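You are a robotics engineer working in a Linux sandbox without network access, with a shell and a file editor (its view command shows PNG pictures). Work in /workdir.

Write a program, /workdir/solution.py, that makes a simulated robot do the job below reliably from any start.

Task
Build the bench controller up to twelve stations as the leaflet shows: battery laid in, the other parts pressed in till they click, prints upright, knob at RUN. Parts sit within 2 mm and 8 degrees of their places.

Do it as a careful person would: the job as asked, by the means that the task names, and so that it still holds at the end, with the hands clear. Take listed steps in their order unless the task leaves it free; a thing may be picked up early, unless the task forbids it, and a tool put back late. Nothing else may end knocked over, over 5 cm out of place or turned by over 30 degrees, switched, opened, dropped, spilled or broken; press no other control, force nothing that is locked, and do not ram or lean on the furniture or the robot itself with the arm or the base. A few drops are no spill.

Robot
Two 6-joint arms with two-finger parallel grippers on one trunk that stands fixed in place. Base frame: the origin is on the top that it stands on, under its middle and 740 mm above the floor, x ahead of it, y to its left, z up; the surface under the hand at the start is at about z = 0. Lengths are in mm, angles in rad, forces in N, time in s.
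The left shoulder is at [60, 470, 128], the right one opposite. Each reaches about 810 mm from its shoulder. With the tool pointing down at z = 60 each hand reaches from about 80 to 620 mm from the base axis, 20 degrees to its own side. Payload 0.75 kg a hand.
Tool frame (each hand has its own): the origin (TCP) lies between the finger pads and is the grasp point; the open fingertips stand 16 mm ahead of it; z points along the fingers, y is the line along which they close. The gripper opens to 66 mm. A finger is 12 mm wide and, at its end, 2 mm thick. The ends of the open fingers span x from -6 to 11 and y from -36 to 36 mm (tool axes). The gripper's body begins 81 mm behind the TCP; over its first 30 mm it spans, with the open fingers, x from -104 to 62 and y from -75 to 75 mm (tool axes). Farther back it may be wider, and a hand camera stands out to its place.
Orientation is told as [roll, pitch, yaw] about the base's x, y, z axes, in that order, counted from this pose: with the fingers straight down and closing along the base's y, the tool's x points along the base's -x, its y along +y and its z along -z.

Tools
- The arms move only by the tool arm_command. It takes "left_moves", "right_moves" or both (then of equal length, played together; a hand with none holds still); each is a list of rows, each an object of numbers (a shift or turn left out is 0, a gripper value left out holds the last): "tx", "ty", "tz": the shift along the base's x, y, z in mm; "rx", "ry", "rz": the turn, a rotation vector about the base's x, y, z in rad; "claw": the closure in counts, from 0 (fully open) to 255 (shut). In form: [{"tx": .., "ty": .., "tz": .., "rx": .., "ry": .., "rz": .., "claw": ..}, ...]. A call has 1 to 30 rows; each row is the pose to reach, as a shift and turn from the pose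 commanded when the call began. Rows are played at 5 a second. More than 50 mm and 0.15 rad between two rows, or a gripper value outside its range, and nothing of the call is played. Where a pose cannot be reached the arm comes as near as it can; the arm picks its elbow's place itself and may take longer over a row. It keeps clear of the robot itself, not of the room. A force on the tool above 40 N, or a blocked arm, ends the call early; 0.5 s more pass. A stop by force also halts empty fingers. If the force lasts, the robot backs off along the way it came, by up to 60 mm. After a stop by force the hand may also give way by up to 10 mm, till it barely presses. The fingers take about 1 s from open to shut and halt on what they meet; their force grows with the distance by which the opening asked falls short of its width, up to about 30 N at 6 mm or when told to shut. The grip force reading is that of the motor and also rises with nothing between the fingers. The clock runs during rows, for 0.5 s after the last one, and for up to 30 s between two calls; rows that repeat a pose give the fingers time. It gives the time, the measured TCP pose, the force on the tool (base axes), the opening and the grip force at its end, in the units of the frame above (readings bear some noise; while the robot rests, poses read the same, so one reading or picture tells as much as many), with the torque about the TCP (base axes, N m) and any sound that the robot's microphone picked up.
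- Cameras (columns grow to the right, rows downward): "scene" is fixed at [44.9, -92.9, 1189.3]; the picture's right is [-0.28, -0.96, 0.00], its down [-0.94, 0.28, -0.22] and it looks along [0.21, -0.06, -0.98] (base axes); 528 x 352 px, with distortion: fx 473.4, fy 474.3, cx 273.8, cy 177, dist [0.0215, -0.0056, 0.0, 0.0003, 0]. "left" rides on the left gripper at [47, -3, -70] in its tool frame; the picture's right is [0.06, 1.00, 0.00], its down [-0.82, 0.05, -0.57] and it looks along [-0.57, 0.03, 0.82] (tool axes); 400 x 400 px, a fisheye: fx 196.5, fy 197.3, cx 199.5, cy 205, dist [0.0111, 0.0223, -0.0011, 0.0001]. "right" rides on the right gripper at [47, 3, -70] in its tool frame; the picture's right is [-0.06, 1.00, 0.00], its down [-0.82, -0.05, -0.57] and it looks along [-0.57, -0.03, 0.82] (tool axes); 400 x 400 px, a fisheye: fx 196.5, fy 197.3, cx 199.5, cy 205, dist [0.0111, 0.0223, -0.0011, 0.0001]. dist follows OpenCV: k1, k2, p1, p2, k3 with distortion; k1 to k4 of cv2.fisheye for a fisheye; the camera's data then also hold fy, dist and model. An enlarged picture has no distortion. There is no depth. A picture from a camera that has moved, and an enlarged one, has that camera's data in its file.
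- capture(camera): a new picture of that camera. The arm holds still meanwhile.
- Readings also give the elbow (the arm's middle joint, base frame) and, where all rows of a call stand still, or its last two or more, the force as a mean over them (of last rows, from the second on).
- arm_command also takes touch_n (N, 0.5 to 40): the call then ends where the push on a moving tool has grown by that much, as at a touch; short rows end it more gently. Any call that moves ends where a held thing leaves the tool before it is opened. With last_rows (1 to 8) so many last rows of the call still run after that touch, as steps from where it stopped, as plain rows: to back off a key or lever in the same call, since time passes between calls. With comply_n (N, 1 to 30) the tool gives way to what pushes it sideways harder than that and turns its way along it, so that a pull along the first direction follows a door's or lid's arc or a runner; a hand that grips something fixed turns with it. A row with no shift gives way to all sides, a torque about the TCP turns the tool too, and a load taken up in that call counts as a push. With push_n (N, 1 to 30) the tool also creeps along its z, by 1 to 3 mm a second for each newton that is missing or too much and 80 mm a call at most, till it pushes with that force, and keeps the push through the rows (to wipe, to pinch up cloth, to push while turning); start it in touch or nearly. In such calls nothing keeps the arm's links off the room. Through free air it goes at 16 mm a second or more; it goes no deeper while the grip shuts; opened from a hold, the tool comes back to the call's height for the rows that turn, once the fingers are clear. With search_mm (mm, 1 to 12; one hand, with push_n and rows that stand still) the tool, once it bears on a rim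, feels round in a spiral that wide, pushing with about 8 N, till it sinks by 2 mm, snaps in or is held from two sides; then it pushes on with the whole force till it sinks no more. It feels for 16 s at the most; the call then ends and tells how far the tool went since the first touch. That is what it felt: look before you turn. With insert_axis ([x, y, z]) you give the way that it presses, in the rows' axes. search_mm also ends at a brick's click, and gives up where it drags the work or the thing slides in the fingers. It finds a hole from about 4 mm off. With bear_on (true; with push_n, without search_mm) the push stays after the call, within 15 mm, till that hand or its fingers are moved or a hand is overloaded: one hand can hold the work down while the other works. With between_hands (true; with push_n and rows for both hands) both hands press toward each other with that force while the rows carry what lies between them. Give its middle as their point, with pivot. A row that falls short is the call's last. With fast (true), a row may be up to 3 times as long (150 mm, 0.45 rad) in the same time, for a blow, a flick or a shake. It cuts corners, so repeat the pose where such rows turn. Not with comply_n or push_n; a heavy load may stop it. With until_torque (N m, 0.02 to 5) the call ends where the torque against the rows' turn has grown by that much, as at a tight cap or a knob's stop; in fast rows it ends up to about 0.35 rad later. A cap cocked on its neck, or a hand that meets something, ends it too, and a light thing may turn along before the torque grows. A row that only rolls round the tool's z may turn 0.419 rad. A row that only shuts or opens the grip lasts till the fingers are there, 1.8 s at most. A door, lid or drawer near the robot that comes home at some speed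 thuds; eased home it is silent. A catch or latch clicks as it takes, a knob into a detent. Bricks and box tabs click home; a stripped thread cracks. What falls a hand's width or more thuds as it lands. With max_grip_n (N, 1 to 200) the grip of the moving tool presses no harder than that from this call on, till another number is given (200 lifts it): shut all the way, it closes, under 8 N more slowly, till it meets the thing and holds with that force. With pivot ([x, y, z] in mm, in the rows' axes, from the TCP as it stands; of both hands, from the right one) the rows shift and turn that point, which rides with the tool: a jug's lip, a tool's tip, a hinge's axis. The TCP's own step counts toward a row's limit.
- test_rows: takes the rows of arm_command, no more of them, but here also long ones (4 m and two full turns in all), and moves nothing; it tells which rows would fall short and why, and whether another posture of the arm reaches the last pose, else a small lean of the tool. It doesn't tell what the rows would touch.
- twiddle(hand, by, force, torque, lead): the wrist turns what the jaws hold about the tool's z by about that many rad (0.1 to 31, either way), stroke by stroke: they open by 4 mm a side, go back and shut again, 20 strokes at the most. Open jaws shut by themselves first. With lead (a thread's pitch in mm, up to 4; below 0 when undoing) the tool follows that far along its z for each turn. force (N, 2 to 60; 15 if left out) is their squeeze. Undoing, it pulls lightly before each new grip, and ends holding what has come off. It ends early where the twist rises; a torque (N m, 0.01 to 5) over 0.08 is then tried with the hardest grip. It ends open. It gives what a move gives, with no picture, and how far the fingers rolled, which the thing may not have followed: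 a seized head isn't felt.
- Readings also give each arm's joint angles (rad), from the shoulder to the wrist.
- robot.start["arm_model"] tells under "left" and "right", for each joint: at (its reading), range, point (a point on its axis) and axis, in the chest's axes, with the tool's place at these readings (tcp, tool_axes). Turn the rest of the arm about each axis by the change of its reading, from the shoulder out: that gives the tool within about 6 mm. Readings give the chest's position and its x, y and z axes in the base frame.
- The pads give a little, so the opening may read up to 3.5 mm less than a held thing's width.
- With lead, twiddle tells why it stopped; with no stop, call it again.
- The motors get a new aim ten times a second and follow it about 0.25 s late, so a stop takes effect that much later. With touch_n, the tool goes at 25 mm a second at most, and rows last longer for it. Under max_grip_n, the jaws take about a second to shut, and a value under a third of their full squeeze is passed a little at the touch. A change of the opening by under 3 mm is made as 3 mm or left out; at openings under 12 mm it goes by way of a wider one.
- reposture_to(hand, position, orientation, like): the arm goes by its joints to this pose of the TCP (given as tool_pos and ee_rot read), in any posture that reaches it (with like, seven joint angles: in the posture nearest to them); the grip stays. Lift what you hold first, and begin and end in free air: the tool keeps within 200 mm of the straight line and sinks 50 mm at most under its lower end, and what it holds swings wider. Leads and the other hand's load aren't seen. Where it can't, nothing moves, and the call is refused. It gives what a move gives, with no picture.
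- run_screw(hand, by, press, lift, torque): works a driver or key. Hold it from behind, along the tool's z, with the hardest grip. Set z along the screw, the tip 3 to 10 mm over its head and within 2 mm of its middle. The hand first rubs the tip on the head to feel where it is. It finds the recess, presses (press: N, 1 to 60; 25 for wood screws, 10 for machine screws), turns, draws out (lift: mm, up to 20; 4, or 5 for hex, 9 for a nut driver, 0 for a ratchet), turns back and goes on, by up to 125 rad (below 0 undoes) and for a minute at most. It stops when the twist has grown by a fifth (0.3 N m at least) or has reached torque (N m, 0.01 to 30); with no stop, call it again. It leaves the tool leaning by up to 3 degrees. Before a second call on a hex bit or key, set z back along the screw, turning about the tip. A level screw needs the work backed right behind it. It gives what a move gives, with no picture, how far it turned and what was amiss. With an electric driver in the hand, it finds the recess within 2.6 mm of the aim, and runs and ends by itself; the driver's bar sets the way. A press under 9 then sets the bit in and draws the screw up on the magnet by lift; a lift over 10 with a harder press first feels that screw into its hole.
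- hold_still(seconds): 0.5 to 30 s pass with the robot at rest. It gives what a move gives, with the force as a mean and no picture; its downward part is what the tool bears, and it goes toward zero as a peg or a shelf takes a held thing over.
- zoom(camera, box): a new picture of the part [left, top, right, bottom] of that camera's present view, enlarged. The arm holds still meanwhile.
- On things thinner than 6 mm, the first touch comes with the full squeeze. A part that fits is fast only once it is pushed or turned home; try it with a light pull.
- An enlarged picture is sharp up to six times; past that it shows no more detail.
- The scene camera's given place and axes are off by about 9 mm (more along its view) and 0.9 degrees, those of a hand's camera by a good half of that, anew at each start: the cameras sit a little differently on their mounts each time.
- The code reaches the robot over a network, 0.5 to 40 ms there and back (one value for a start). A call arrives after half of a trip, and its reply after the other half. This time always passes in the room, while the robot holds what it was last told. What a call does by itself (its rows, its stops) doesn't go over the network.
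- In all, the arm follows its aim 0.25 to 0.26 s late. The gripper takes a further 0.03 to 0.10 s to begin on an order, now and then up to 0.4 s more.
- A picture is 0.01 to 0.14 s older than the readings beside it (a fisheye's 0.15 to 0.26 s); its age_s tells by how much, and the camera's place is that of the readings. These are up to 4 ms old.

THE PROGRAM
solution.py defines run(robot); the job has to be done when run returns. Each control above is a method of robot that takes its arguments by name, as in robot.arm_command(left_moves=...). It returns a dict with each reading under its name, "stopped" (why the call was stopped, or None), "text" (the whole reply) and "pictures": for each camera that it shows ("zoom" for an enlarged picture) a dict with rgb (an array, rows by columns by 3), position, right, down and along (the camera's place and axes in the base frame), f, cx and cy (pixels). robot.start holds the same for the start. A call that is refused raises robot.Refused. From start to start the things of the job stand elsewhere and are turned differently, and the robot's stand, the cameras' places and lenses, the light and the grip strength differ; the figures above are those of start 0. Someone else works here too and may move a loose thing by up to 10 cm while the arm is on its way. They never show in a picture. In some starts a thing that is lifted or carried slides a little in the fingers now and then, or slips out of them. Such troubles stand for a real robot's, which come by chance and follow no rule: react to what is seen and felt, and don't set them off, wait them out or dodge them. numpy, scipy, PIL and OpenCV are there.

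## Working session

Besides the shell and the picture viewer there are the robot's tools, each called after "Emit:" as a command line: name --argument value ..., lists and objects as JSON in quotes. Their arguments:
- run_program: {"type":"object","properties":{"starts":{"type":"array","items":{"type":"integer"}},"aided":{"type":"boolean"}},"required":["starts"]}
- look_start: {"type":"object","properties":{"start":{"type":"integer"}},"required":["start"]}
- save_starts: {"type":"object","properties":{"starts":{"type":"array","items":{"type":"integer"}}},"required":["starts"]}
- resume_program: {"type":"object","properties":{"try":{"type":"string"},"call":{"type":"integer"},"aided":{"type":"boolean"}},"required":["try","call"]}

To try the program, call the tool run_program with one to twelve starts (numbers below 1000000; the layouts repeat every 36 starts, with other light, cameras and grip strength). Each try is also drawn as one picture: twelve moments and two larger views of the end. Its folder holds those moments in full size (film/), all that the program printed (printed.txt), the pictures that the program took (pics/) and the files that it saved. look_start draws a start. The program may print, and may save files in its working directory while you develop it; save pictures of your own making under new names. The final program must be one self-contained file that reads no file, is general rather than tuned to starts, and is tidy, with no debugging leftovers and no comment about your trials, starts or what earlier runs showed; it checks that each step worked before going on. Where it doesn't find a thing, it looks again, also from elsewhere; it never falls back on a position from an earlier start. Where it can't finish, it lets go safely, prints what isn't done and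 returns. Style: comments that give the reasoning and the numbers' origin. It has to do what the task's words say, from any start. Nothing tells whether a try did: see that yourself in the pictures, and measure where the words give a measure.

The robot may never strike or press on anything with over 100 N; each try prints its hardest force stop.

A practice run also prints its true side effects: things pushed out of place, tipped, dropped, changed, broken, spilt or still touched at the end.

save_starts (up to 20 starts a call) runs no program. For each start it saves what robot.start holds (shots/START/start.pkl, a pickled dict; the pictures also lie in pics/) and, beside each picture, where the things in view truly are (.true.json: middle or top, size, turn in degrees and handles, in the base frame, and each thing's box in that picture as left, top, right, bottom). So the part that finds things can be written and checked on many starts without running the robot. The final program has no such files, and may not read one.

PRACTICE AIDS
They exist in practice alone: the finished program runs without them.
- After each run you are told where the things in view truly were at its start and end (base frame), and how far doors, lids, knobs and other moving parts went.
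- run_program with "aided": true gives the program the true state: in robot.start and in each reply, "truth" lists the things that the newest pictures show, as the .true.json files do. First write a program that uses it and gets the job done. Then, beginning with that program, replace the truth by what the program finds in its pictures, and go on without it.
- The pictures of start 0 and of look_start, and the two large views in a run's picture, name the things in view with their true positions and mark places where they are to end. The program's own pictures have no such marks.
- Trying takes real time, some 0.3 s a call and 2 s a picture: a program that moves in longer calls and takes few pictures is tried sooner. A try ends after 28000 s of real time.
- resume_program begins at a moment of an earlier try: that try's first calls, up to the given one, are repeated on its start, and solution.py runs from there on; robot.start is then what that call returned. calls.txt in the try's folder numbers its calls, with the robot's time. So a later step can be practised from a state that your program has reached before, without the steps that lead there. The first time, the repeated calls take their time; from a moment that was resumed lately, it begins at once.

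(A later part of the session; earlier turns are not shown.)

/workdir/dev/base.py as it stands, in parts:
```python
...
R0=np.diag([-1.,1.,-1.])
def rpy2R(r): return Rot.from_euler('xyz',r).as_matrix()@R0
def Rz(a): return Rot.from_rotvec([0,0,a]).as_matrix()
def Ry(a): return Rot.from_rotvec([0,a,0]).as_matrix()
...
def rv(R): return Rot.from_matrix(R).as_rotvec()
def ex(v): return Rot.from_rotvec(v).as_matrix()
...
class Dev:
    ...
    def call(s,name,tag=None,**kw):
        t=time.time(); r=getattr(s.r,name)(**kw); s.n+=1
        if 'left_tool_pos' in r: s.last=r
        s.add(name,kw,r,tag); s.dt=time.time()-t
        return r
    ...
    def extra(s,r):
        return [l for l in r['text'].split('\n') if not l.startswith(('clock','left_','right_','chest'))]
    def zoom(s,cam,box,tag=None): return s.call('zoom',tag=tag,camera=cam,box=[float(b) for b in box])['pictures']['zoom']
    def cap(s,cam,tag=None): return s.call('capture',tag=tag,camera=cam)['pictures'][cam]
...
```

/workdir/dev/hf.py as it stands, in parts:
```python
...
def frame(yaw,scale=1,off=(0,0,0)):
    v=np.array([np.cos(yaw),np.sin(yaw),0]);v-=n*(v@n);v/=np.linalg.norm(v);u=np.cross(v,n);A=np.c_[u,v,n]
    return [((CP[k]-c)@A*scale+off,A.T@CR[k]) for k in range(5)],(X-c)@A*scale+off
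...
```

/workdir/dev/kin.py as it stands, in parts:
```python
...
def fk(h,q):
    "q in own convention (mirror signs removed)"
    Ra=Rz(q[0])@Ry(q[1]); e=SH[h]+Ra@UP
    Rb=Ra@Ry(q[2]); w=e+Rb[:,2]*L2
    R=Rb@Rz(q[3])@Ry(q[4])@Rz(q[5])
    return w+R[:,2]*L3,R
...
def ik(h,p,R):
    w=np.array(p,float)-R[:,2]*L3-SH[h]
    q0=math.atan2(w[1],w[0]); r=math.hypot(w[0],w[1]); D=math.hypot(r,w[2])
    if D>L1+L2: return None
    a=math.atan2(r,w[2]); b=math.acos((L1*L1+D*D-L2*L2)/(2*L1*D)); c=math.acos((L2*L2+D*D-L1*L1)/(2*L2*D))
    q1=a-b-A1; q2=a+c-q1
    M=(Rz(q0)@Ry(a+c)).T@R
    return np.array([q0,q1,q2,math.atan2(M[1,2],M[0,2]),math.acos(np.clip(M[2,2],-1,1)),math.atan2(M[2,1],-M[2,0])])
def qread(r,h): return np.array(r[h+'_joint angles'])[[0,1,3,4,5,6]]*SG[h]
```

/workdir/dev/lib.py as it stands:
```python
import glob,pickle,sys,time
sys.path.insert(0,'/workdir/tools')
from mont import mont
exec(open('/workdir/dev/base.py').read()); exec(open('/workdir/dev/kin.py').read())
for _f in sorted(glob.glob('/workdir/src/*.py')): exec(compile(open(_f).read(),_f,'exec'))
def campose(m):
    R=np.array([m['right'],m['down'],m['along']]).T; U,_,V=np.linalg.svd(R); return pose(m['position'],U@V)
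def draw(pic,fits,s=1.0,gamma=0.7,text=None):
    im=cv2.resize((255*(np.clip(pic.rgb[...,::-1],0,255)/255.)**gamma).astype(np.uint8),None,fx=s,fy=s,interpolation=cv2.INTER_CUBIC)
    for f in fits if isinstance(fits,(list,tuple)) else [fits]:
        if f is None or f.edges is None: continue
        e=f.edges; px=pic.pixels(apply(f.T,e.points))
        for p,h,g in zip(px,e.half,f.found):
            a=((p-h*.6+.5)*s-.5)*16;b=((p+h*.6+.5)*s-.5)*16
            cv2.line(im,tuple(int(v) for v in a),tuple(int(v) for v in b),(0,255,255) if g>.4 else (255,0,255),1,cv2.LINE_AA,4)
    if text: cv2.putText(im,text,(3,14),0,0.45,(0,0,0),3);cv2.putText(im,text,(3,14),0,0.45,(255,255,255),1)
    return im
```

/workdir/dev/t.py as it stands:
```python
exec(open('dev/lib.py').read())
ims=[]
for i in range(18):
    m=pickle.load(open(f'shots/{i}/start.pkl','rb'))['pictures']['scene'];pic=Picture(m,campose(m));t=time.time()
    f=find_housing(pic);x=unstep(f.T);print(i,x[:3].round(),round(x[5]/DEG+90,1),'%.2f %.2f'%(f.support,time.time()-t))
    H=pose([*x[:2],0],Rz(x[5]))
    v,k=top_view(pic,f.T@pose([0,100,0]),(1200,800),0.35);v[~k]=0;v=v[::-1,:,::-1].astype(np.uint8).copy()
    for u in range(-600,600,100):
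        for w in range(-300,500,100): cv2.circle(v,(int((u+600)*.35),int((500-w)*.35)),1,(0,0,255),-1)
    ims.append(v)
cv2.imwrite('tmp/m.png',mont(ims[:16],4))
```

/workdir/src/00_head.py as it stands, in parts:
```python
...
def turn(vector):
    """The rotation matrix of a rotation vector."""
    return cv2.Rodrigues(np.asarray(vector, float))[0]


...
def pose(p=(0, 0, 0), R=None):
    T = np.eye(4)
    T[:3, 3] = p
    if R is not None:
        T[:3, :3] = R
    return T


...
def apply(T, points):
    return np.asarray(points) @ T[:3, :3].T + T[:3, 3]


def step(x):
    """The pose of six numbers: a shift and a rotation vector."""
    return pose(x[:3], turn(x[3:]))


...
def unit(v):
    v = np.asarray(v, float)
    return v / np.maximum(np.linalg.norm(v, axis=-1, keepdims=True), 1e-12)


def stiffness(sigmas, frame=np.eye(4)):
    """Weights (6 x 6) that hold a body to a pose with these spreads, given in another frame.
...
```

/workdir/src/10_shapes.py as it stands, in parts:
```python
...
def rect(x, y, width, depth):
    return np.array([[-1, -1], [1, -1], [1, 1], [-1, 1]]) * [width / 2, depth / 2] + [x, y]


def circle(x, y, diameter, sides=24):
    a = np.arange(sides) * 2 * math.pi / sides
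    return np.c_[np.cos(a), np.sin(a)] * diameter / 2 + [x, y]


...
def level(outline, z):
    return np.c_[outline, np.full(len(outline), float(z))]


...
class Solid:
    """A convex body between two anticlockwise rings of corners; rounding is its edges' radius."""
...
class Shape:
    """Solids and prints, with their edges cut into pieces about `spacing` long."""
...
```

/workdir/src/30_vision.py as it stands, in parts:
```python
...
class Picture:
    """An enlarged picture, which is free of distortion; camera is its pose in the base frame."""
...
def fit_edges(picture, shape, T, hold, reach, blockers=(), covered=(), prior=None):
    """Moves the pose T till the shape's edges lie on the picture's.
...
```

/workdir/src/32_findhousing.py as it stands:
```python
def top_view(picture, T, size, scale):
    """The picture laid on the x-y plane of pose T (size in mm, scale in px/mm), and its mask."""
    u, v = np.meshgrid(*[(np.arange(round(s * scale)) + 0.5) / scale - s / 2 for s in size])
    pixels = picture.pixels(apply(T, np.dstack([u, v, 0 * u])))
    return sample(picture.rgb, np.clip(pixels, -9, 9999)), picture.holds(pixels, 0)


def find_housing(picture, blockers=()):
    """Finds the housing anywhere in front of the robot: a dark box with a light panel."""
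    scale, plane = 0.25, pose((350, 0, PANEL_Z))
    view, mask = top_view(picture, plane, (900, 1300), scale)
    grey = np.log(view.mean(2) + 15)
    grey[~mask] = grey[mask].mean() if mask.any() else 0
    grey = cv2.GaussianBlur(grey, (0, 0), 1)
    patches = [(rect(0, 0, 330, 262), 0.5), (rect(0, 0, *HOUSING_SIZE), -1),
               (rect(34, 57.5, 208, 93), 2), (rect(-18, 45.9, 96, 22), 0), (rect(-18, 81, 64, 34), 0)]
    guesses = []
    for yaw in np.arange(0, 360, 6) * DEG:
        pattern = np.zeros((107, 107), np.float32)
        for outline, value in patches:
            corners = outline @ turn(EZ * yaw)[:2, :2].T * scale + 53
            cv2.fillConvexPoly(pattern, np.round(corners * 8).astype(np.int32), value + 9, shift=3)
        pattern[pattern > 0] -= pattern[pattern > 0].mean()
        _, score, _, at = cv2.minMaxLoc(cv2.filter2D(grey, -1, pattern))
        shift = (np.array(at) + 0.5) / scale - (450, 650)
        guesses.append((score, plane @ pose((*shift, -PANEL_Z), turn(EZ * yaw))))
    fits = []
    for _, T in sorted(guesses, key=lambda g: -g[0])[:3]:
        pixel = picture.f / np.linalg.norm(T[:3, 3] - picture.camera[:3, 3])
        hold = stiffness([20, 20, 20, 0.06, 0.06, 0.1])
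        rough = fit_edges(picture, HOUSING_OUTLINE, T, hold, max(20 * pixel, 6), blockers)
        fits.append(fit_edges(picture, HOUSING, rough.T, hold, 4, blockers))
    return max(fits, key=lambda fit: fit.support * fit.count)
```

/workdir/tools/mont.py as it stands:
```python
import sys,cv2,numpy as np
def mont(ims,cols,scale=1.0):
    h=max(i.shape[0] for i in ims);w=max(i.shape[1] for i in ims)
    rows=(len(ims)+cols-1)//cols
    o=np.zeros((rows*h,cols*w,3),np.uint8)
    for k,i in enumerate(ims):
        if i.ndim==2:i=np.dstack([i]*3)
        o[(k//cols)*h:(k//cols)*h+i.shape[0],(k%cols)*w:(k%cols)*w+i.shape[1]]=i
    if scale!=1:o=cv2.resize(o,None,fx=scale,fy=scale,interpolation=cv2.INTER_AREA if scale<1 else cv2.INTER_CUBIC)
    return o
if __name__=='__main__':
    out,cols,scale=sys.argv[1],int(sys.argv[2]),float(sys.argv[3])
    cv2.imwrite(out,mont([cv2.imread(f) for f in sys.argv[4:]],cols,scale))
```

View /workdir/tmp/m.png

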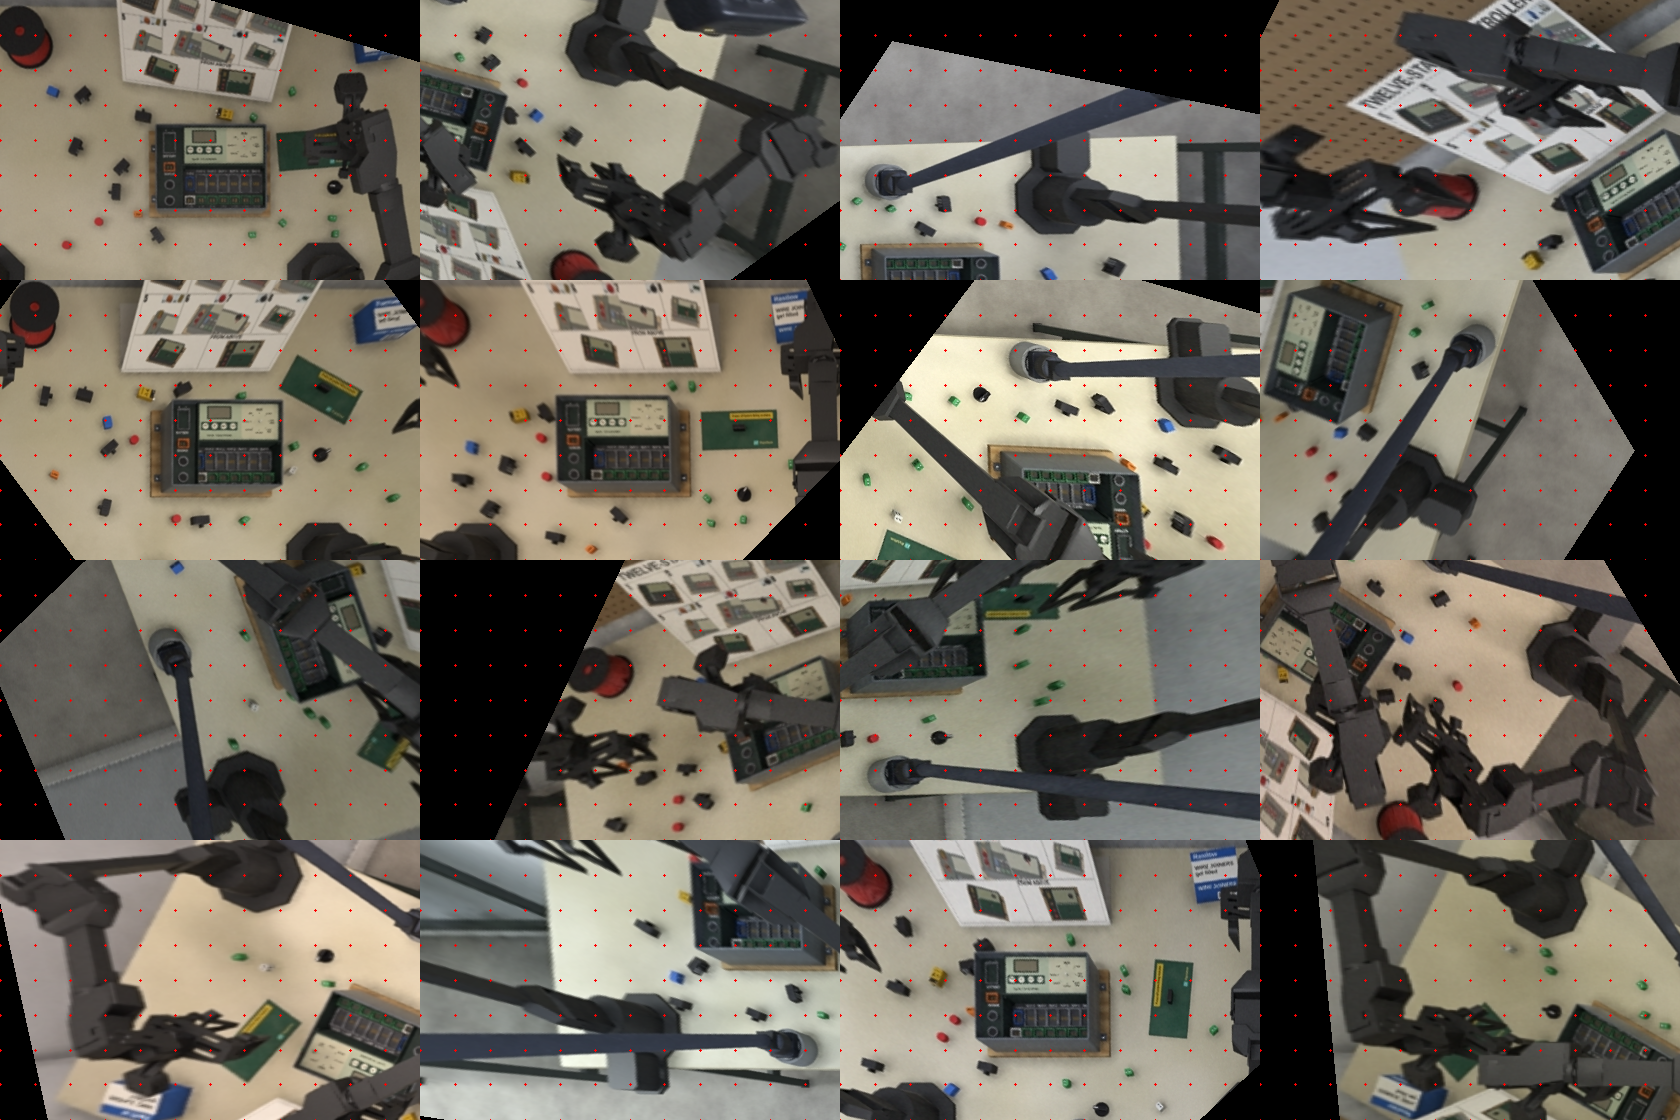

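```bash
cd /workdir; python3 - <<'E'
s=open('/workdir/src/32_findhousing.py').read()
i=s.index('def find_housing')
s=s[:i]+'''def find_housing(picture, blockers=()):
    """Finds the housing, which faces the robot somewhere in front of it, by its light panel."""
    scale, size, plane = 0.25, np.array([900, 1300]), pose((350, 0, PANEL_Z))
    view, mask = top_view(picture, plane, size, 2 * scale)
    grey = np.where(mask, view.mean(2), picture.rgb.mean()).astype(np.float32)
    grey = cv2.GaussianBlur(cv2.resize(grey, None, fx=0.5, fy=0.5), (0, 0), 1)
    # Greys as against the bench's: the box, the panel, its key bar and its display.
    patches = [(rect(0, 0, 320, 252), 0.8), (rect(0, 0, *HOUSING_SIZE), 0.25),
               (rect(34, 57.5, 208, 93), 0.9), (rect(-18, 46, 96, 22), 0.5), (rect(-18, 81, 64, 34), 0.5)]
    guesses = []
    for yaw in np.arange(-150, -29, 6) * DEG:
        pattern = np.zeros((103, 103), np.float32)
        for outline, value in patches:
            corners = outline @ turn(EZ * yaw)[:2, :2].T * scale + 51
            cv2.fillConvexPoly(pattern, np.round(corners * 8).astype(np.int32), value, shift=3)
        window = (pattern > 0) / np.count_nonzero(pattern)
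        pattern[pattern > 0] -= pattern[pattern > 0].mean()
        variance = cv2.filter2D(grey * grey, -1, window) - cv2.filter2D(grey, -1, window) ** 2
        _, score, _, at = cv2.minMaxLoc(cv2.filter2D(grey, -1, pattern) / np.sqrt(variance + 100))
        shift = (np.array(at) + 0.5) / scale - size / 2
        guesses.append((score, plane @ pose((*shift, -PANEL_Z), turn(EZ * yaw))))
    fits = []
    for _, T in sorted(guesses, key=lambda g: -g[0])[:4]:
        pixel = picture.f / np.linalg.norm(T[:3, 3] - picture.camera[:3, 3])
        hold = stiffness([20, 20, 20, 0.06, 0.06, 0.1])
        rough = fit_edges(picture, HOUSING_OUTLINE, T, hold, max(20 * pixel, 6), blockers)
        fits.append(fit_edges(picture, HOUSING, rough.T, hold, 4, blockers))
    return max(fits, key=lambda fit: fit.support * fit.count)


'''
open('/workdir/src/32_findhousing.py','w').write(s)
E
python3 dev/t.py
```

```text
0 [ 347. -152.   -9.] -0.5 0.57 0.28
1 [454. 459.  42.] -20.5 0.16 0.27
2 [308.  87.   4.] -0.6 0.55 0.27
3 [316.  84.   8.] 0.1 0.51 0.27
4 [ 373. -158.   -1.] -0.2 0.57 0.27
5 [362.  48.  -1.] -0.8 0.54 0.25
6 [633. 240.  39.] -35.6 0.22 0.24
7 [361. 159. -18.] 1.6 0.53 0.24
8 [354. -50.   8.] 0.3 0.38 0.25
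9 [367.  59.   8.] -1.2 0.36 0.25
10 [  92. -427.   24.] -3.2 0.17 0.25
11 [112. 442.  21.] 10.4 0.18 0.25
12 [350.  37. -18.] 0.1 0.44 0.25
13 [102. 430.  11.] -0.3 0.14 0.25
14 [357. 111. -22.] -0.6 0.53 0.26
15 [ 567. -503.   42.] 18.5 0.20 0.24
16 [ 96. 508.  13.] 6.3 0.18 0.25
17 [337.  66.  18.] 0.3 0.41 0.24
```

View /workdir/tmp/m.png

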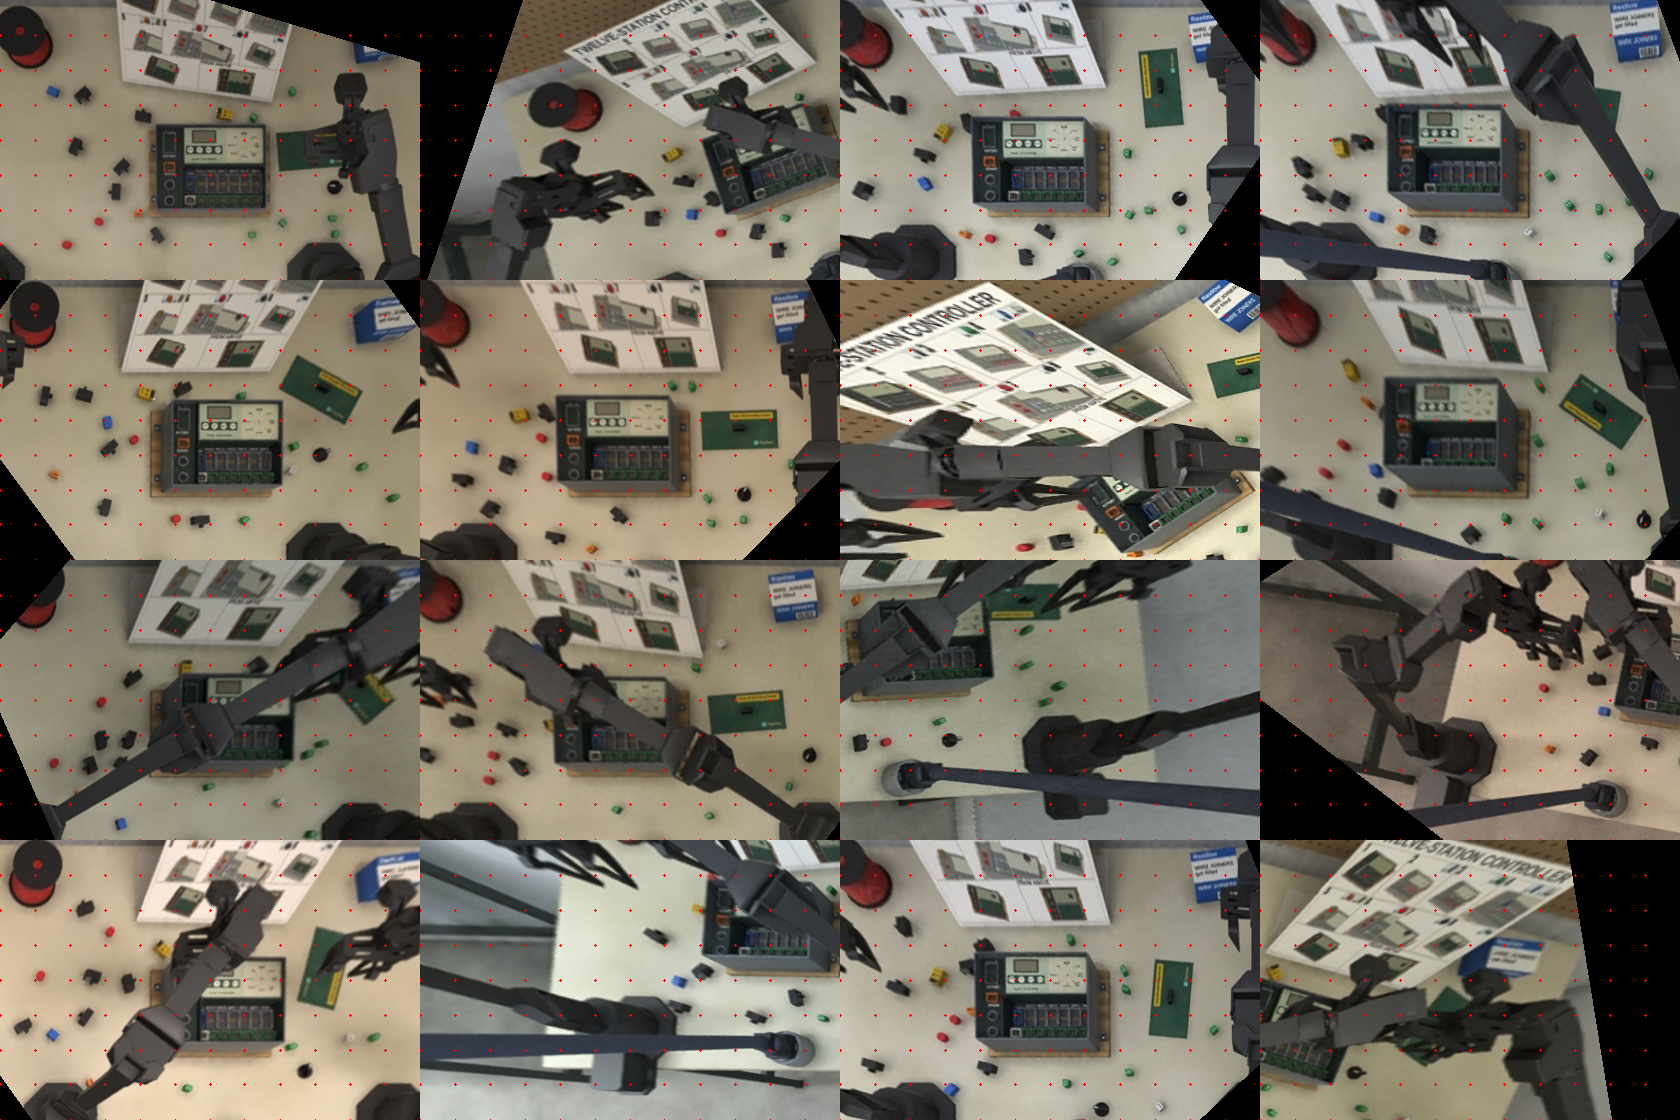

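```bash
cd /workdir
cat > dev/e4.py <<'E'
def goq(d,h,q,claw=None,hold=1):
    q0=ik(h,*d.cmd[h]); n=1
    while True:
        P=[fk(h,q0+(q-q0)*i/n) for i in range(n+1)]
        if all(np.linalg.norm(a[0]-b[0])<45 and np.linalg.norm(rv(b[1]@a[1].T))<0.145 for a,b in zip(P,P[1:])): break
        n+=1
    P=P[1:]+[P[-1]]*hold
    while P:
        p0,Rc=d.cmd[h];k=min(len(P),20)
        rows=[dict(zip(('tx','ty','tz','rx','ry','rz'),map(float,np.r_[p-p0,rv(R@Rc.T)]))) for p,R in P[:k]]
        if claw is not None: rows[0]['claw']=claw
        d.cmd[h]=P[k-1];P=P[k:]
        r=d.call('arm_command',**{h+'_moves':rows})
        if r['stopped'] or len(d.extra(r))>1: print(h,r['stopped'],d.extra(r))
def campose(m):
    R=np.array([m['right'],m['down'],m['along']]).T; U,_,V=np.linalg.svd(R); return pose(m['position'],U@V)
def main(d):
    rng=np.random.default_rng(1)
    for h,s in(('left',1),('right',-1)):
        q=qread(d.last,h); d.cmd[h]=(fk(h,q-[0,0.004,0,0,0.010,0])[0],R0)
        goq(d,h,ik(h,[300,s*470,260],R0))
    m=d.cap('scene',tag='scene');H=find_housing(Picture(m,campose(m))).T;c=H[:3,3]*[1,1,0]+[0,0,70]
    for h,s in(('left',1),('right',-1)):
        goq(d,h,ik(h,[300,s*470,120],R0))
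        for cl in (0,130,220,0):
            goq(d,h,ik(h,[300,s*470,120],R0),claw=cl,hold=4)
            d.zoom(h,[110,140,290,320],tag=('fing',h))
        for x,y,yaw in ((420,560,0),(230,600,0.6),(170,230,-0.9),(420,250,0)):
            goq(d,h,ik(h,[x,s*y,260],Rz(s*yaw)@R0))
            for v in (10,110):
                for u in (40,145,250): d.zoom(h,[u,v,u+110,v+110],tag=('survey',h))
        n=0
        while n<30:
            p=np.array([rng.uniform(130,c[0]+70),c[1]+s*rng.uniform(-150,350),rng.uniform(135,230)])
            R=ex(np.r_[rng.normal(size=2)*(0.1 if n<15 else 0.4),0])@Rz(rng.uniform(-3.1,3.1))@R0
            q=ik(h,p,R)
            if q is None or q[2]<0.4 or abs(q[5])>2.9 or abs(q[3])>2 or not .25<q[4]<2.1 or R[2,2]>-.7 or (R[2,2]>-.95 and p[2]<170) or (p-R[:,2]*200)[0]<130: continue
            v=unit((c-p)@R-[48,0,-70]); w=v@Ry(-0.61)
            if v[2]<0.8 or not -.45<v[0]<.2: continue
            th=math.acos(w[2]);uv=np.array([200,205])+unit([w[1],-w[0]])*th*197
            goq(d,h,q);n+=1
            uv=np.clip(uv,100,300);d.zoom(h,[*(uv-100),*(uv+100)],tag=('cal',h))
        goq(d,h,ik(h,[300,s*470,260],R0))
E
cat dev/base.py dev/kin.py src/*.py dev/e4.py > solution.py
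```

```text
(no output)
```

Emit:
run_program --starts '[3,5,8,12]' --aided true

```text
start 3: the program ran to its end; ended at 309 s after 222 calls; force stops 0; side effects: none; picture: runs/008_start3/film.png
truly, at the start (base frame, mm): backup battery middle [371.0, 459.0, 9.0], turned -79.0 degrees; two-station module middle [468.0, 326.0, 11.0], turned 34.0 degrees; two-station module middle [220.0, 456.0, 11.0], turned -102.0 degrees; two-station module middle [380.0, 398.0, 11.0], turned -175.0 degrees; two-station module middle [128.0, 208.0, 11.0], turned -88.0 degrees; two-station module middle [237.0, 538.0, 11.0], turned 151.0 degrees; two-station module middle [313.0, 559.0, 11.0], turned -60.0 degrees; green terminal block middle [233.0, -354.0, 10.0], turned 144.0 degrees; green terminal block middle [208.0, -269.0, 10.0], turned -178.0 degrees; green terminal block middle [76.0, -295.0, 10.0], turned 53.0 degrees; green terminal block middle [216.0, -187.0, 10.0], turned 134.0 degrees; green terminal block middle [306.0, -405.0, 10.0], turned 61.0 degrees; green terminal block middle [298.0, -131.0, 10.0], turned 133.0 degrees; white terminal block middle [138.0, -75.0, 10.0], turned 135.0 degrees; blue fuse carrier middle [179.0, 361.0, 8.0], turned -42.0 degrees; orange sensor link middle [145.0, 285.0, 9.0], turned -47.0 degrees
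truly, at the end (base frame, mm): backup battery middle [371.0, 459.0, 9.0], turned -79.0 degrees; two-station module middle [468.0, 326.0, 11.0], turned 34.0 degrees; two-station module middle [220.0, 456.0, 11.0], turned -102.0 degrees; two-station module middle [380.0, 398.0, 11.0], turned -175.0 degrees; two-station module middle [128.0, 208.0, 11.0], turned -88.0 degrees; two-station module middle [237.0, 538.0, 11.0], turned 151.0 degrees; two-station module middle [313.0, 559.0, 11.0], turned -60.0 degrees; green terminal block middle [233.0, -354.0, 10.0], turned 144.0 degrees; green terminal block middle [208.0, -269.0, 10.0], turned -178.0 degrees; green terminal block middle [76.0, -295.0, 10.0], turned 53.0 degrees; green terminal block middle [216.0, -187.0, 10.0], turned 134.0 degrees; green terminal block middle [306.0, -405.0, 10.0], turned 61.0 degrees; green terminal block middle [298.0, -131.0, 10.0], turned 133.0 degrees; white terminal block middle [138.0, -75.0, 10.0], turned 135.0 degrees; blue fuse carrier middle [179.0, 361.0, 8.0], turned -42.0 degrees; orange sensor link middle [145.0, 285.0, 9.0], turned -47.0 degrees

start 5: the program ran to its end; ended at 290 s after 220 calls; force stops 0; side effects: none; picture: runs/008_start5/film.png
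truly, at the start (base frame, mm): backup battery middle [458.0, 350.0, 9.0], turned 15.0 degrees; two-station module middle [278.0, 508.0, 11.0], turned -174.0 degrees; two-station module middle [179.0, 82.0, 11.0], turned 143.0 degrees; two-station module middle [465.0, 280.0, 11.0], turned 129.0 degrees; two-station module middle [197.0, 428.0, 11.0], turned -117.0 degrees; two-station module middle [118.0, 258.0, 11.0], turned 179.0 degrees; two-station module middle [319.0, 380.0, 11.0], turned -97.0 degrees; green terminal block middle [169.0, -268.0, 10.0], turned -6.0 degrees; green terminal block middle [540.0, -130.0, 10.0], turned -179.0 degrees; green terminal block middle [159.0, -177.0, 10.0], turned 77.0 degrees; green terminal block middle [542.0, -75.0, 10.0], turned 122.0 degrees; green terminal block middle [324.0, -404.0, 10.0], turned -176.0 degrees; green terminal block middle [228.0, -169.0, 10.0], turned -132.0 degrees; white terminal block middle [307.0, -471.0, 10.0], turned -28.0 degrees; blue fuse carrier middle [371.0, 481.0, 8.0], turned 49.0 degrees; orange sensor link middle [88.0, 157.0, 9.0], turned -48.0 degrees
truly, at the end (base frame, mm): backup battery middle [458.0, 350.0, 9.0], turned 15.0 degrees; two-station module middle [278.0, 508.0, 11.0], turned -174.0 degrees; two-station module middle [179.0, 82.0, 11.0], turned 143.0 degrees; two-station module middle [465.0, 280.0, 11.0], turned 129.0 degrees; two-station module middle [197.0, 428.0, 11.0], turned -117.0 degrees; two-station module middle [118.0, 258.0, 11.0], turned 179.0 degrees; two-station module middle [319.0, 380.0, 11.0], turned -97.0 degrees; green terminal block middle [169.0, -268.0, 10.0], turned -6.0 degrees; green terminal block middle [540.0, -130.0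, 10.0], turned -179.0 degrees; green terminal block middle [159.0, -177.0, 10.0], turned 77.0 degrees; green terminal block middle [542.0, -75.0, 10.0], turned 122.0 degrees; green terminal block middle [324.0, -404.0, 10.0], turned -176.0 degrees; green terminal block middle [228.0, -169.0, 10.0], turned -132.0 degrees; white terminal block middle [307.0, -471.0, 10.0], turned -28.0 degrees; blue fuse carrier middle [371.0, 481.0, 8.0], turned 49.0 degrees; orange sensor link middle [88.0, 157.0, 9.0], turned -48.0 degrees

start 8: the program ran to its end; ended at 305 s after 223 calls; force stops 0; side effects: none; picture: runs/008_start8/film.png
truly, at the start (base frame, mm): backup battery middle [533.0, 28.0, 9.0], turned -92.0 degrees; two-station module middle [271.0, 196.0, 11.0], turned -16.0 degrees; two-station module middle [335.0, 257.0, 11.0], turned -72.0 degrees; two-station module middle [264.0, 295.0, 11.0], turned 119.0 degrees; two-station module middle [537.0, -168.0, 11.0], turned 143.0 degrees; two-station module middle [510.0, 176.0, 11.0], turned 43.0 degrees; two-station module middle [338.0, 186.0, 11.0], turned 84.0 degrees; green terminal block middle [206.0, -42.0, 10.0], turned -76.0 degrees; green terminal block middle [557.0, -296.0, 10.0], turned -62.0 degrees; green terminal block middle [269.0, -248.0, 10.0], turned 178.0 degrees; green terminal block middle [326.0, -354.0, 10.0], turned -82.0 degrees; green terminal block middle [295.0, -314.0, 10.0], turned 180.0 degrees; green terminal block middle [72.0, -328.0, 10.0], turned 160.0 degrees; white terminal block middle [160.0, -238.0, 10.0], turned -125.0 degrees; blue fuse carrier middle [102.0, 201.0, 8.0], turned -104.0 degrees; orange sensor link middle [185.0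, 318.0, 9.0], turned 97.0 degrees
truly, at the end (base frame, mm): backup battery middle [533.0, 28.0, 9.0], turned -92.0 degrees; two-station module middle [271.0, 196.0, 11.0], turned -16.0 degrees; two-station module middle [335.0, 257.0, 11.0], turned -72.0 degrees; two-station module middle [264.0, 295.0, 11.0], turned 119.0 degrees; two-station module middle [537.0, -168.0, 11.0], turned 143.0 degrees; two-station module middle [510.0, 176.0, 11.0], turned 43.0 degrees; two-station module middle [338.0, 186.0, 11.0], turned 84.0 degrees; green terminal block middle [206.0, -42.0, 10.0], turned -76.0 degrees; green terminal block middle [557.0, -296.0, 10.0], turned -62.0 degrees; green terminal block middle [269.0, -248.0, 10.0], turned 178.0 degrees; green terminal block middle [326.0, -354.0, 10.0], turned -82.0 degrees; green terminal block middle [295.0, -314.0, 10.0], turned 180.0 degrees; green terminal block middle [72.0, -328.0, 10.0], turned 160.0 degrees; white terminal block middle [160.0, -238.0, 10.0], turned -125.0 degrees; blue fuse carrier middle [102.0, 201.0, 8.0], turned -104.0 degrees; orange sensor link middle [185.0, 318.0, 9.0], turned 97.0 degrees

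start 12: the program ran to its end; ended at 317 s after 224 calls; force stops 0; side effects: none; picture: runs/008_start12/film.png
truly, at the start (base frame, mm): backup battery middle [532.0, 190.0, 9.0], turned -42.0 degrees; two-station module middle [451.0, 386.0, 11.0], turned 174.0 degrees; two-station module middle [646.0, 406.0, 11.0], turned 29.0 degrees; two-station module middle [313.0, 575.0, 11.0], turned -142.0 degrees; two-station module middle [544.0, -28.0, 11.0], turned 179.0 degrees; two-station module middle [437.0, 280.0, 11.0], turned -64.0 degrees; two-station module middle [346.0, 406.0, 11.0], turned 66.0 degrees; green terminal block middle [237.0, 251.0, 10.0], turned -159.0 degrees; green terminal block middle [263.0, -175.0, 10.0], turned -75.0 degrees; green terminal block middle [289.0, -407.0, 10.0], turned -34.0 degrees; green terminal block middle [146.0, 116.0, 10.0], turned -111.0 degrees; green terminal block middle [495.0, -136.0, 10.0], turned -46.0 degrees; green terminal block middle [453.0, -142.0, 10.0], turned -67.0 degrees; white terminal block middle [285.0, -334.0, 10.0], turned 176.0 degrees; blue fuse carrier middle [295.0, 494.0, 8.0], turned -69.0 degrees; orange sensor link middle [160.0, 390.0, 9.0], turned 27.0 degrees
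truly, at the end (base frame, mm): backup battery middle [532.0, 190.0, 9.0], turned -42.0 degrees; two-station module middle [451.0, 386.0, 11.0], turned 174.0 degrees; two-station module middle [646.0, 406.0, 11.0], turned 29.0 degrees; two-station module middle [313.0, 575.0, 11.0], turned -142.0 degrees; two-station module middle [544.0, -28.0, 11.0], turned 179.0 degrees; two-station module middle [437.0, 280.0, 11.0], turned -64.0 degrees; two-station module middle [346.0, 406.0, 11.0], turned 66.0 degrees; green terminal block middle [237.0, 251.0, 10.0], turned -159.0 degrees; green terminal block middle [263.0, -175.0, 10.0], turned -75.0 degrees; green terminal block middle [289.0, -407.0, 10.0], turned -34.0 degrees; green terminal block middle [146.0, 116.0, 10.0], turned -111.0 degrees; white terminal block middle [285.0, -334.0, 10.0], turned 176.0 degrees; blue fuse carrier middle [295.0, 494.0, 8.0], turned -69.0 degrees; orange sensor link middle [160.0, 390.0, 9.0], turned 27.0 degrees; red blanking cap middle [457.0, 528.0, 9.0], turned -25.0 degrees; red blanking cap middle [578.0, 336.0, 9.0], turned -17.0 degrees
```

```bash
ls /workdir/runs
```

```text
002_start1
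003_start0
004_start2
005_start0
006_start36
007_start36
008_start12
008_start3
008_start5
008_start8
```

```bash
cd /workdir; cat > dev/fingfit.py <<'E'
exec(open('dev/lib.py').read())
def mount0(h):
    s=1 if h=='right' else -1
    al=unit([-0.574,-0.0345*s,0.818]);ri=unit([-0.06*s,0.9982,0]);ri=unit(ri-al*(ri@al))
    return pose([48.65,3.1*s,-70.15],np.c_[ri,np.cross(al,ri),al])
D=[];n=0;names=[]
for run in ['007_start36','008_start3','008_start5','008_start8','008_start12']:
    L=pickle.load(open(f'runs/{run}/log.pkl','rb'))
    for h in('left','right'):
        for e in L:
            w=e['last'][h+'_grip_width']
            if e['tag']==('fing',h) and w>5:
                m=e['r']['pictures']['zoom'];g=cv2.resize(cv2.GaussianBlur(m['rgb'].mean(2),(0,0),.7),None,fx=3,fy=3)
                th=(np.median(g[:150])+np.percentile(g,15))/2
                cs,_=cv2.findContours((g<th).astype(np.uint8),cv2.RETR_EXTERNAL,cv2.CHAIN_APPROX_NONE)
                cs=sorted(sorted(cs,key=cv2.contourArea)[-2:],key=lambda c:c[:,0,0].mean())
                for s,c in zip((-1,1),cs):
                    c=(c[::6,0]+.5)/3-.5;c=c[(c>3).all(1)&(c<396).all(1)];tip=c[np.argmin(c[:,1]+s*.5*c[:,0])];c=c[np.linalg.norm(c-tip,axis=1)<130]
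                    D.append((n,h,w,s,c,m))
        n+=1;names.append(run+h)
def corners(p,w,s):
    xa,xb,t0,xa2,xb2,yi,yo,y0=p
    return np.array([[xa,y0,16],[xa,t0,16],[xb,t0,16],[xb,y0,16],[xa2,yi,-24],[xa2,yo,-24],[xb2,yo,-24],[xb2,yi,-24]])*[1,s,1]+[0,s*w/2,0]
def res(x):
    out=[(x[8:].reshape(-1,6)/[3,3,3,.005,.005,.005]).ravel()]
    for k,h,w,s,c,m in D:
        T=mount0(h)@step(x[8+6*k:14+6*k]);X=apply(inv(T),corners(x[:8],w,s));uv=X[:,:2]/X[:,2:]*m['f']+[m['cx'],m['cy']]
        H=uv[cv2.convexHull(uv.astype(np.float32),returnPoints=False).ravel()];e=unit(np.roll(H,-1,0)-H);nn=np.c_[e[:,1],-e[:,0]]
        out.append((c@nn.T-(H*nn).sum(1)).max(1))
    return np.concatenate(out)
x=np.r_[6,-4,1,21,-15,2.5,15,0,np.zeros(6*n)]
for fs in(10,1):
    r=least_squares(res,x,loss='soft_l1' if fs>1 else 'cauchy',f_scale=fs,x_scale=np.r_[np.ones(8),np.tile([1,1,1,.01,.01,.01],n)],max_nfev=25);x=r.x
print(x[:8],np.median(abs(r.fun)));print(x[8:].reshape(-1,6)*[1,1,1,57.3,57.3,57.3]);print([(d[0],d[2]) for d in D[::2]])
E
python3 dev/fingfit.py
```

```text
[  19.25   19.27    0.35   27.54 -152.53   -0.48   16.31    1.19] 10.419886438539265
[[  3.91  -7.43 -10.77   2.07   0.14   0.04]
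 [ 22.56  18.08 -31.45   1.7  -12.85  19.46]
 [ 30.89   1.44 -47.87  -7.2  -18.59   2.01]
 [ -8.45  -6.79 -17.    -0.53  -0.75  -0.86]
 [ 29.     4.03  -4.35   4.59 -11.66 -12.23]
 [ -1.56  -4.21  -7.44   1.33  -0.02  -0.02]
 [  0.27  -4.96 -12.81   0.97  -0.38  -0.28]
 [ 67.3    9.7  -25.02  -0.32 -16.51   8.69]
 [ -2.18  -7.4    1.99   1.48  -1.3    0.17]
 [ 15.98  15.8  -36.98  -0.94 -12.05 -30.94]]
[(0, 66.1), (0, 52.8), (0, 39.9), (0, 26.9), (0, 14.0), (0, 66.1), (1, 66.1), (1, 52.8), (1, 39.9), (1, 26.9), (1, 14.0), (1, 66.1), (2, 65.9), (2, 32.0), (2, 10.1), (2, 65.5), (3, 65.9), (3, 32.0), (3, 10.1), (3, 65.9), (4, 65.9), (4, 32.1), (4, 9.9), (4, 65.9), (5, 65.9), (5, 32.1), (5, 9.9), (5, 65.8), (6, 66.1), (6, 31.9), (6, 10.1), (6, 66.1), (7, 66.1), (7, 31.9), (7, 10.1), (7, 66.1), (8, 66.0), (8, 31.9), (8, 10.1), (8, 65.5), (9, 66.0), (9, 31.9), (9, 10.1), (9, 65.8)]
```

```bash
cd /workdir; sed -n '1,/^def corners/p' dev/fingfit.py | head -n -1 > dev/t.py; cat >> dev/t.py <<'E'
ims=[]
for a,b in zip(D[::2],D[1::2]):
    if a[0]<2 or not(a[2]>65.85 or a[2]<12):continue
    im=a[5]['rgb'][...,::-1].copy()
    for d,col in((a,(0,0,255)),(b,(0,255,0))):
        for p in d[4]:cv2.circle(im,(int(p[0]),int(p[1])),2,col,-1)
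    ims.append(im)
cv2.imwrite('tmp/m.png',mont(ims,8,.45))
E
python3 dev/t.py
```

```text
(no output)
```

View /workdir/tmp/m.png

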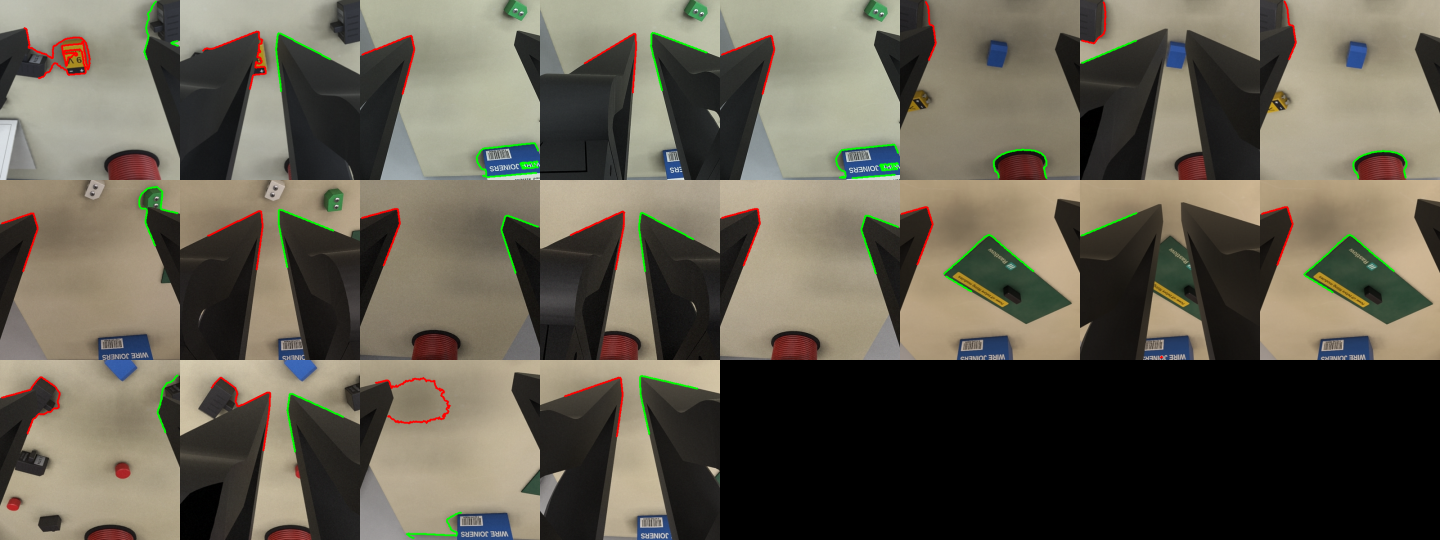

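```bash
cd /workdir; sed -i "s/\['007_start36','008_start3','008_start5','008_start8','008_start12'\]/['007_start36']/; s/cs=sorted(sorted(cs,key=cv2.contourArea)\[-2:\]/cs=sorted(sorted([c for c in cs if (c[:,0,0].min()<3 or c[:,0,0].max()>1195) and c[:,0,1].min()<500],key=cv2.contourArea)[-2:]/; s/;print(\[(d\[0\],d\[2\]).*//" dev/fingfit.py; python3 dev/fingfit.py
```

```text
[  5.71  -4.48   1.5   14.3  -17.97   3.92  18.97   0.08] 0.15883186550874484
[[ 3.29 -0.29 -2.17 -0.    0.02 -0.01]
 [ 4.76  0.44  5.76 -0.72  0.15 -0.24]]
```

```bash
cd /workdir; cat > src/40_gripper.py <<'E'
# ---------------------------------------------------------------------------------------------
# The gripper. Here its frame has the origin midway between the fingertips, 16 mm ahead of the
# TCP, since the fingers toe in and grip with their ends.
# ---------------------------------------------------------------------------------------------

TIP_AHEAD = 16.0
FULL_OPENING = 66.0
DOWN = np.diag([-1.0, 1.0, -1.0])  # the tool's axes at roll, pitch and yaw 0


def finger_solids(opening, length=60.0):
    """The two wedges, as fitted to their outlines in the hand cameras."""
    def ring(side, back):
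        near, far = 5.1 + 0.215 * back, -5.1 - 0.337 * back
        inner, outer = opening / 2 + 0.08 + 0.096 * back, opening / 2 + 1.5 + 0.437 * back
        return level(rect((near + far) / 2, side * (inner + outer) / 2, near - far, outer - inner), -back)
    return [Solid(ring(side, length), ring(side, 0)) for side in (-1, 1)]


def find_fingers(picture, opening):
    """The gripper's pose in a picture whose camera pose is given in the gripper's own frame."""
    shape = Shape(finger_solids(opening, 36), spacing=1.5)
    shape.sharp[:] = False  # black on black: only the outlines show, and not those of the cut ends
    shape.contrast[:] = unit(DARKER)
    shape.tag = np.where(shape.axis[:, 2] < -35, 'cut', '')
    hold = stiffness([4, 4, 4, 0.006, 0.006, 0.006], inv(picture.camera))  # the mount's stated errors
    fits = [fit_edges(picture, shape, pose(shift), hold, 24, covered=['cut'], prior=np.eye(4))
            for shift in [(0, 0, 0), (6, 0, 0), (-6, 0, 0), (0, 6, 0), (0, -6, 0)]]
    return max(fits, key=lambda fit: fit.support)


E
cat > dev/cal1.py <<'E'
exec(open('dev/lib.py').read())
def mount0(h):
    s=1 if h=='right' else -1
    al=unit([-0.574,-0.0345*s,0.818]);ri=unit([-0.06*s,0.9982,0]);ri=unit(ri-al*(ri@al))
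    return pose([48.65,3.1*s,-70.15-16],np.c_[ri,np.cross(al,ri),al])
out={};ims=[]
for run in ['008_start3','008_start5','008_start8','008_start12']:
    L=pickle.load(open(f'runs/{run}/log.pkl','rb'));print(open(f'runs/{run}/printed.txt').read()[:600])
    for h in('left','right'):
        ms=[]
        for e in L:
            if e['tag']==('fing',h):
                f=find_fingers(Picture(e['r']['pictures']['zoom'],mount0(h)),e['last'][h+'_grip_width']);ms.append(f)
        print(run,h,[('%.2f'%f.support,f.T[:3,3].round(1).tolist()) for f in ms])
        mount=inv(max(ms,key=lambda f:f.support).T)@mount0(h);rows=[]
        for e in L:
            if e['tag']==('cal',h):
                m=e['r']['pictures']['zoom'];r=e['last'];Tm=pose(r[h+'_tool_pos'],rpy2R(r[h+'_ee_rot']))@pose([0,0,16])
                Tc=campose(m)@inv(mount0(h))
                pic=Picture(m,Tc@mount);bl=[(s,Tc) for s in finger_solids(66)]
                f=find_housing(pic,bl);f=fit_edges(pic,HOUSING,f.T,stiffness([20]*3+[.1]*3),3,bl)
                rows.append(dict(q=qread(r,h),Tm=Tm,Tc=Tc,seen=inv(Tc)@f.T,info=f.information,sup=f.support,n=f.count,qc=ik(h,*e['cmd'][h]),F=r[h+'_contact_force']))
        print(np.array([r['sup'] for r in rows]))
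        out[run,h]=rows
pickle.dump(out,open('tmp/cal.pkl','wb'))
E
python3 dev/cal1.py
```

```text
008_start3 left [('0.76', [6.7, -1.3, -5.7]), ('0.93', [6.5, -1.3, -5.3]), ('0.88', [5.4, -1.3, -2.7]), ('0.75', [6.7, -1.3, -5.7])]
[0.86 0.77 0.86 0.77 0.86 0.86 0.28 0.85 0.89 0.87 0.72 0.59 0.85 0.87 0.76 0.87 0.85 0.83 0.84 0.84 0.74 0.82 0.86 0.83 0.4  0.81 0.87 0.42 0.74 0.72]
008_start3 right [('0.94', [-0.6, 9.3, 7.8]), ('0.94', [-0.8, 9.3, 8.3]), ('0.92', [-2.0, 9.5, 10.8]), ('0.94', [-0.6, 9.3, 7.8])]
[0.8  0.84 0.82 0.81 0.74 0.89 0.16 0.81 0.88 0.92 0.87 0.12 0.9  0.82 0.85 0.84 0.78 0.9  0.83 0.8  0.84 0.9  0.76 0.91 0.8  0.53 0.53 0.44 0.84 0.4 ]

008_start5 left [('0.82', [9.6, 3.2, -7.7]), ('0.93', [9.3, 3.2, -7.0]), ('0.92', [9.0, 3.2, -6.2]), ('0.82', [9.6, 3.2, -7.7])]
[0.88 0.86 0.8  0.15 0.86 0.9  0.41 0.88 0.87 0.82 0.74 0.76 0.84 0.29 0.28 0.88 0.87 0.87 0.43 0.69 0.69 0.88 0.76 0.83 0.77 0.1  0.88 0.51 0.21 0.23]
008_start5 right [('0.93', [5.0, 1.0, 0.7]), ('0.93', [4.7, 1.0, 1.6]), ('0.92', [4.4, 1.0, 2.2]), ('0.91', [4.9, 1.0, 0.9])]
[0.87 0.87 0.9  0.89 0.83 0.91 0.87 0.86 0.85 0.87 0.91 0.86 0.85 0.27 0.39 0.84 0.69 0.89 0.86 0.87 0.9  0.9  0.41 0.49 0.43 0.55 0.41 0.89 0.9  0.66]

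008_start8 left [('0.92', [1.5, 1.3, 5.8]), ('0.92', [1.6, 1.3, 5.7]), ('0.91', [0.2, 1.4, 8.8]), ('0.92', [1.5, 1.3, 5.8])]
[0.89 0.84 0.87 0.15 0.87 0.76 0.86 0.9  0.9  0.49 0.77 0.67 0.77 0.89 0.82 0.25 0.84 0.54 0.35 0.22 0.74 0.85 0.7  0.87 0.46 0.89 0.59 0.9  0.8  0.85]
008_start8 right [('0.91', [12.5, 2.1, -7.3]), ('0.91', [12.5, 2.0, -7.4]), ('0.85', [11.1, 2.0, -3.7]), ('0.91', [12.5, 2.1, -7.3])]
[0.85 0.83 0.86 0.83 0.16 0.81 0.85 0.17 0.85 0.88 0.13 0.18 0.83 0.89 0.8  0.79 0.88 0.85 0.47 0.19 0.81 0.65 0.85 0.89 0.82 0.88 0.88 0.85 0.86 0.88]

008_start12 left [('0.77', [8.3, 4.7, -9.1]), ('0.79', [8.3, 4.7, -9.1]), ('0.91', [6.8, 5.0, -5.6]), ('0.75', [8.3, 4.7, -9.1])]
[0.88 0.88 0.79 0.17 0.89 0.9  0.17 0.47 0.89 0.89 0.83 0.83 0.83 0.24 0.86 0.74 0.87 0.88 0.88 0.7  0.71 0.68 0.89 0.79 0.89 0.83 0.77 0.22 0.76 0.83]
008_start12 right [('0.93', [14.3, 1.9, -2.8]), ('0.51', [13.5, 2.0, -11.2]), ('0.49', [17.9, 2.1, -30.2]), ('0.93', [14.2, 1.9, -2.7])]
[0.49 0.83 0.81 0.9  0.86 0.89 0.89 0.78 0.14 0.84 0.9  0.87 0.85 0.36 0.86 0.88 0.88 0.79 0.51 0.15 0.6  0.89 0.86 0.87 0.88 0.89 0.2  0.16 0.52 0.23]
```

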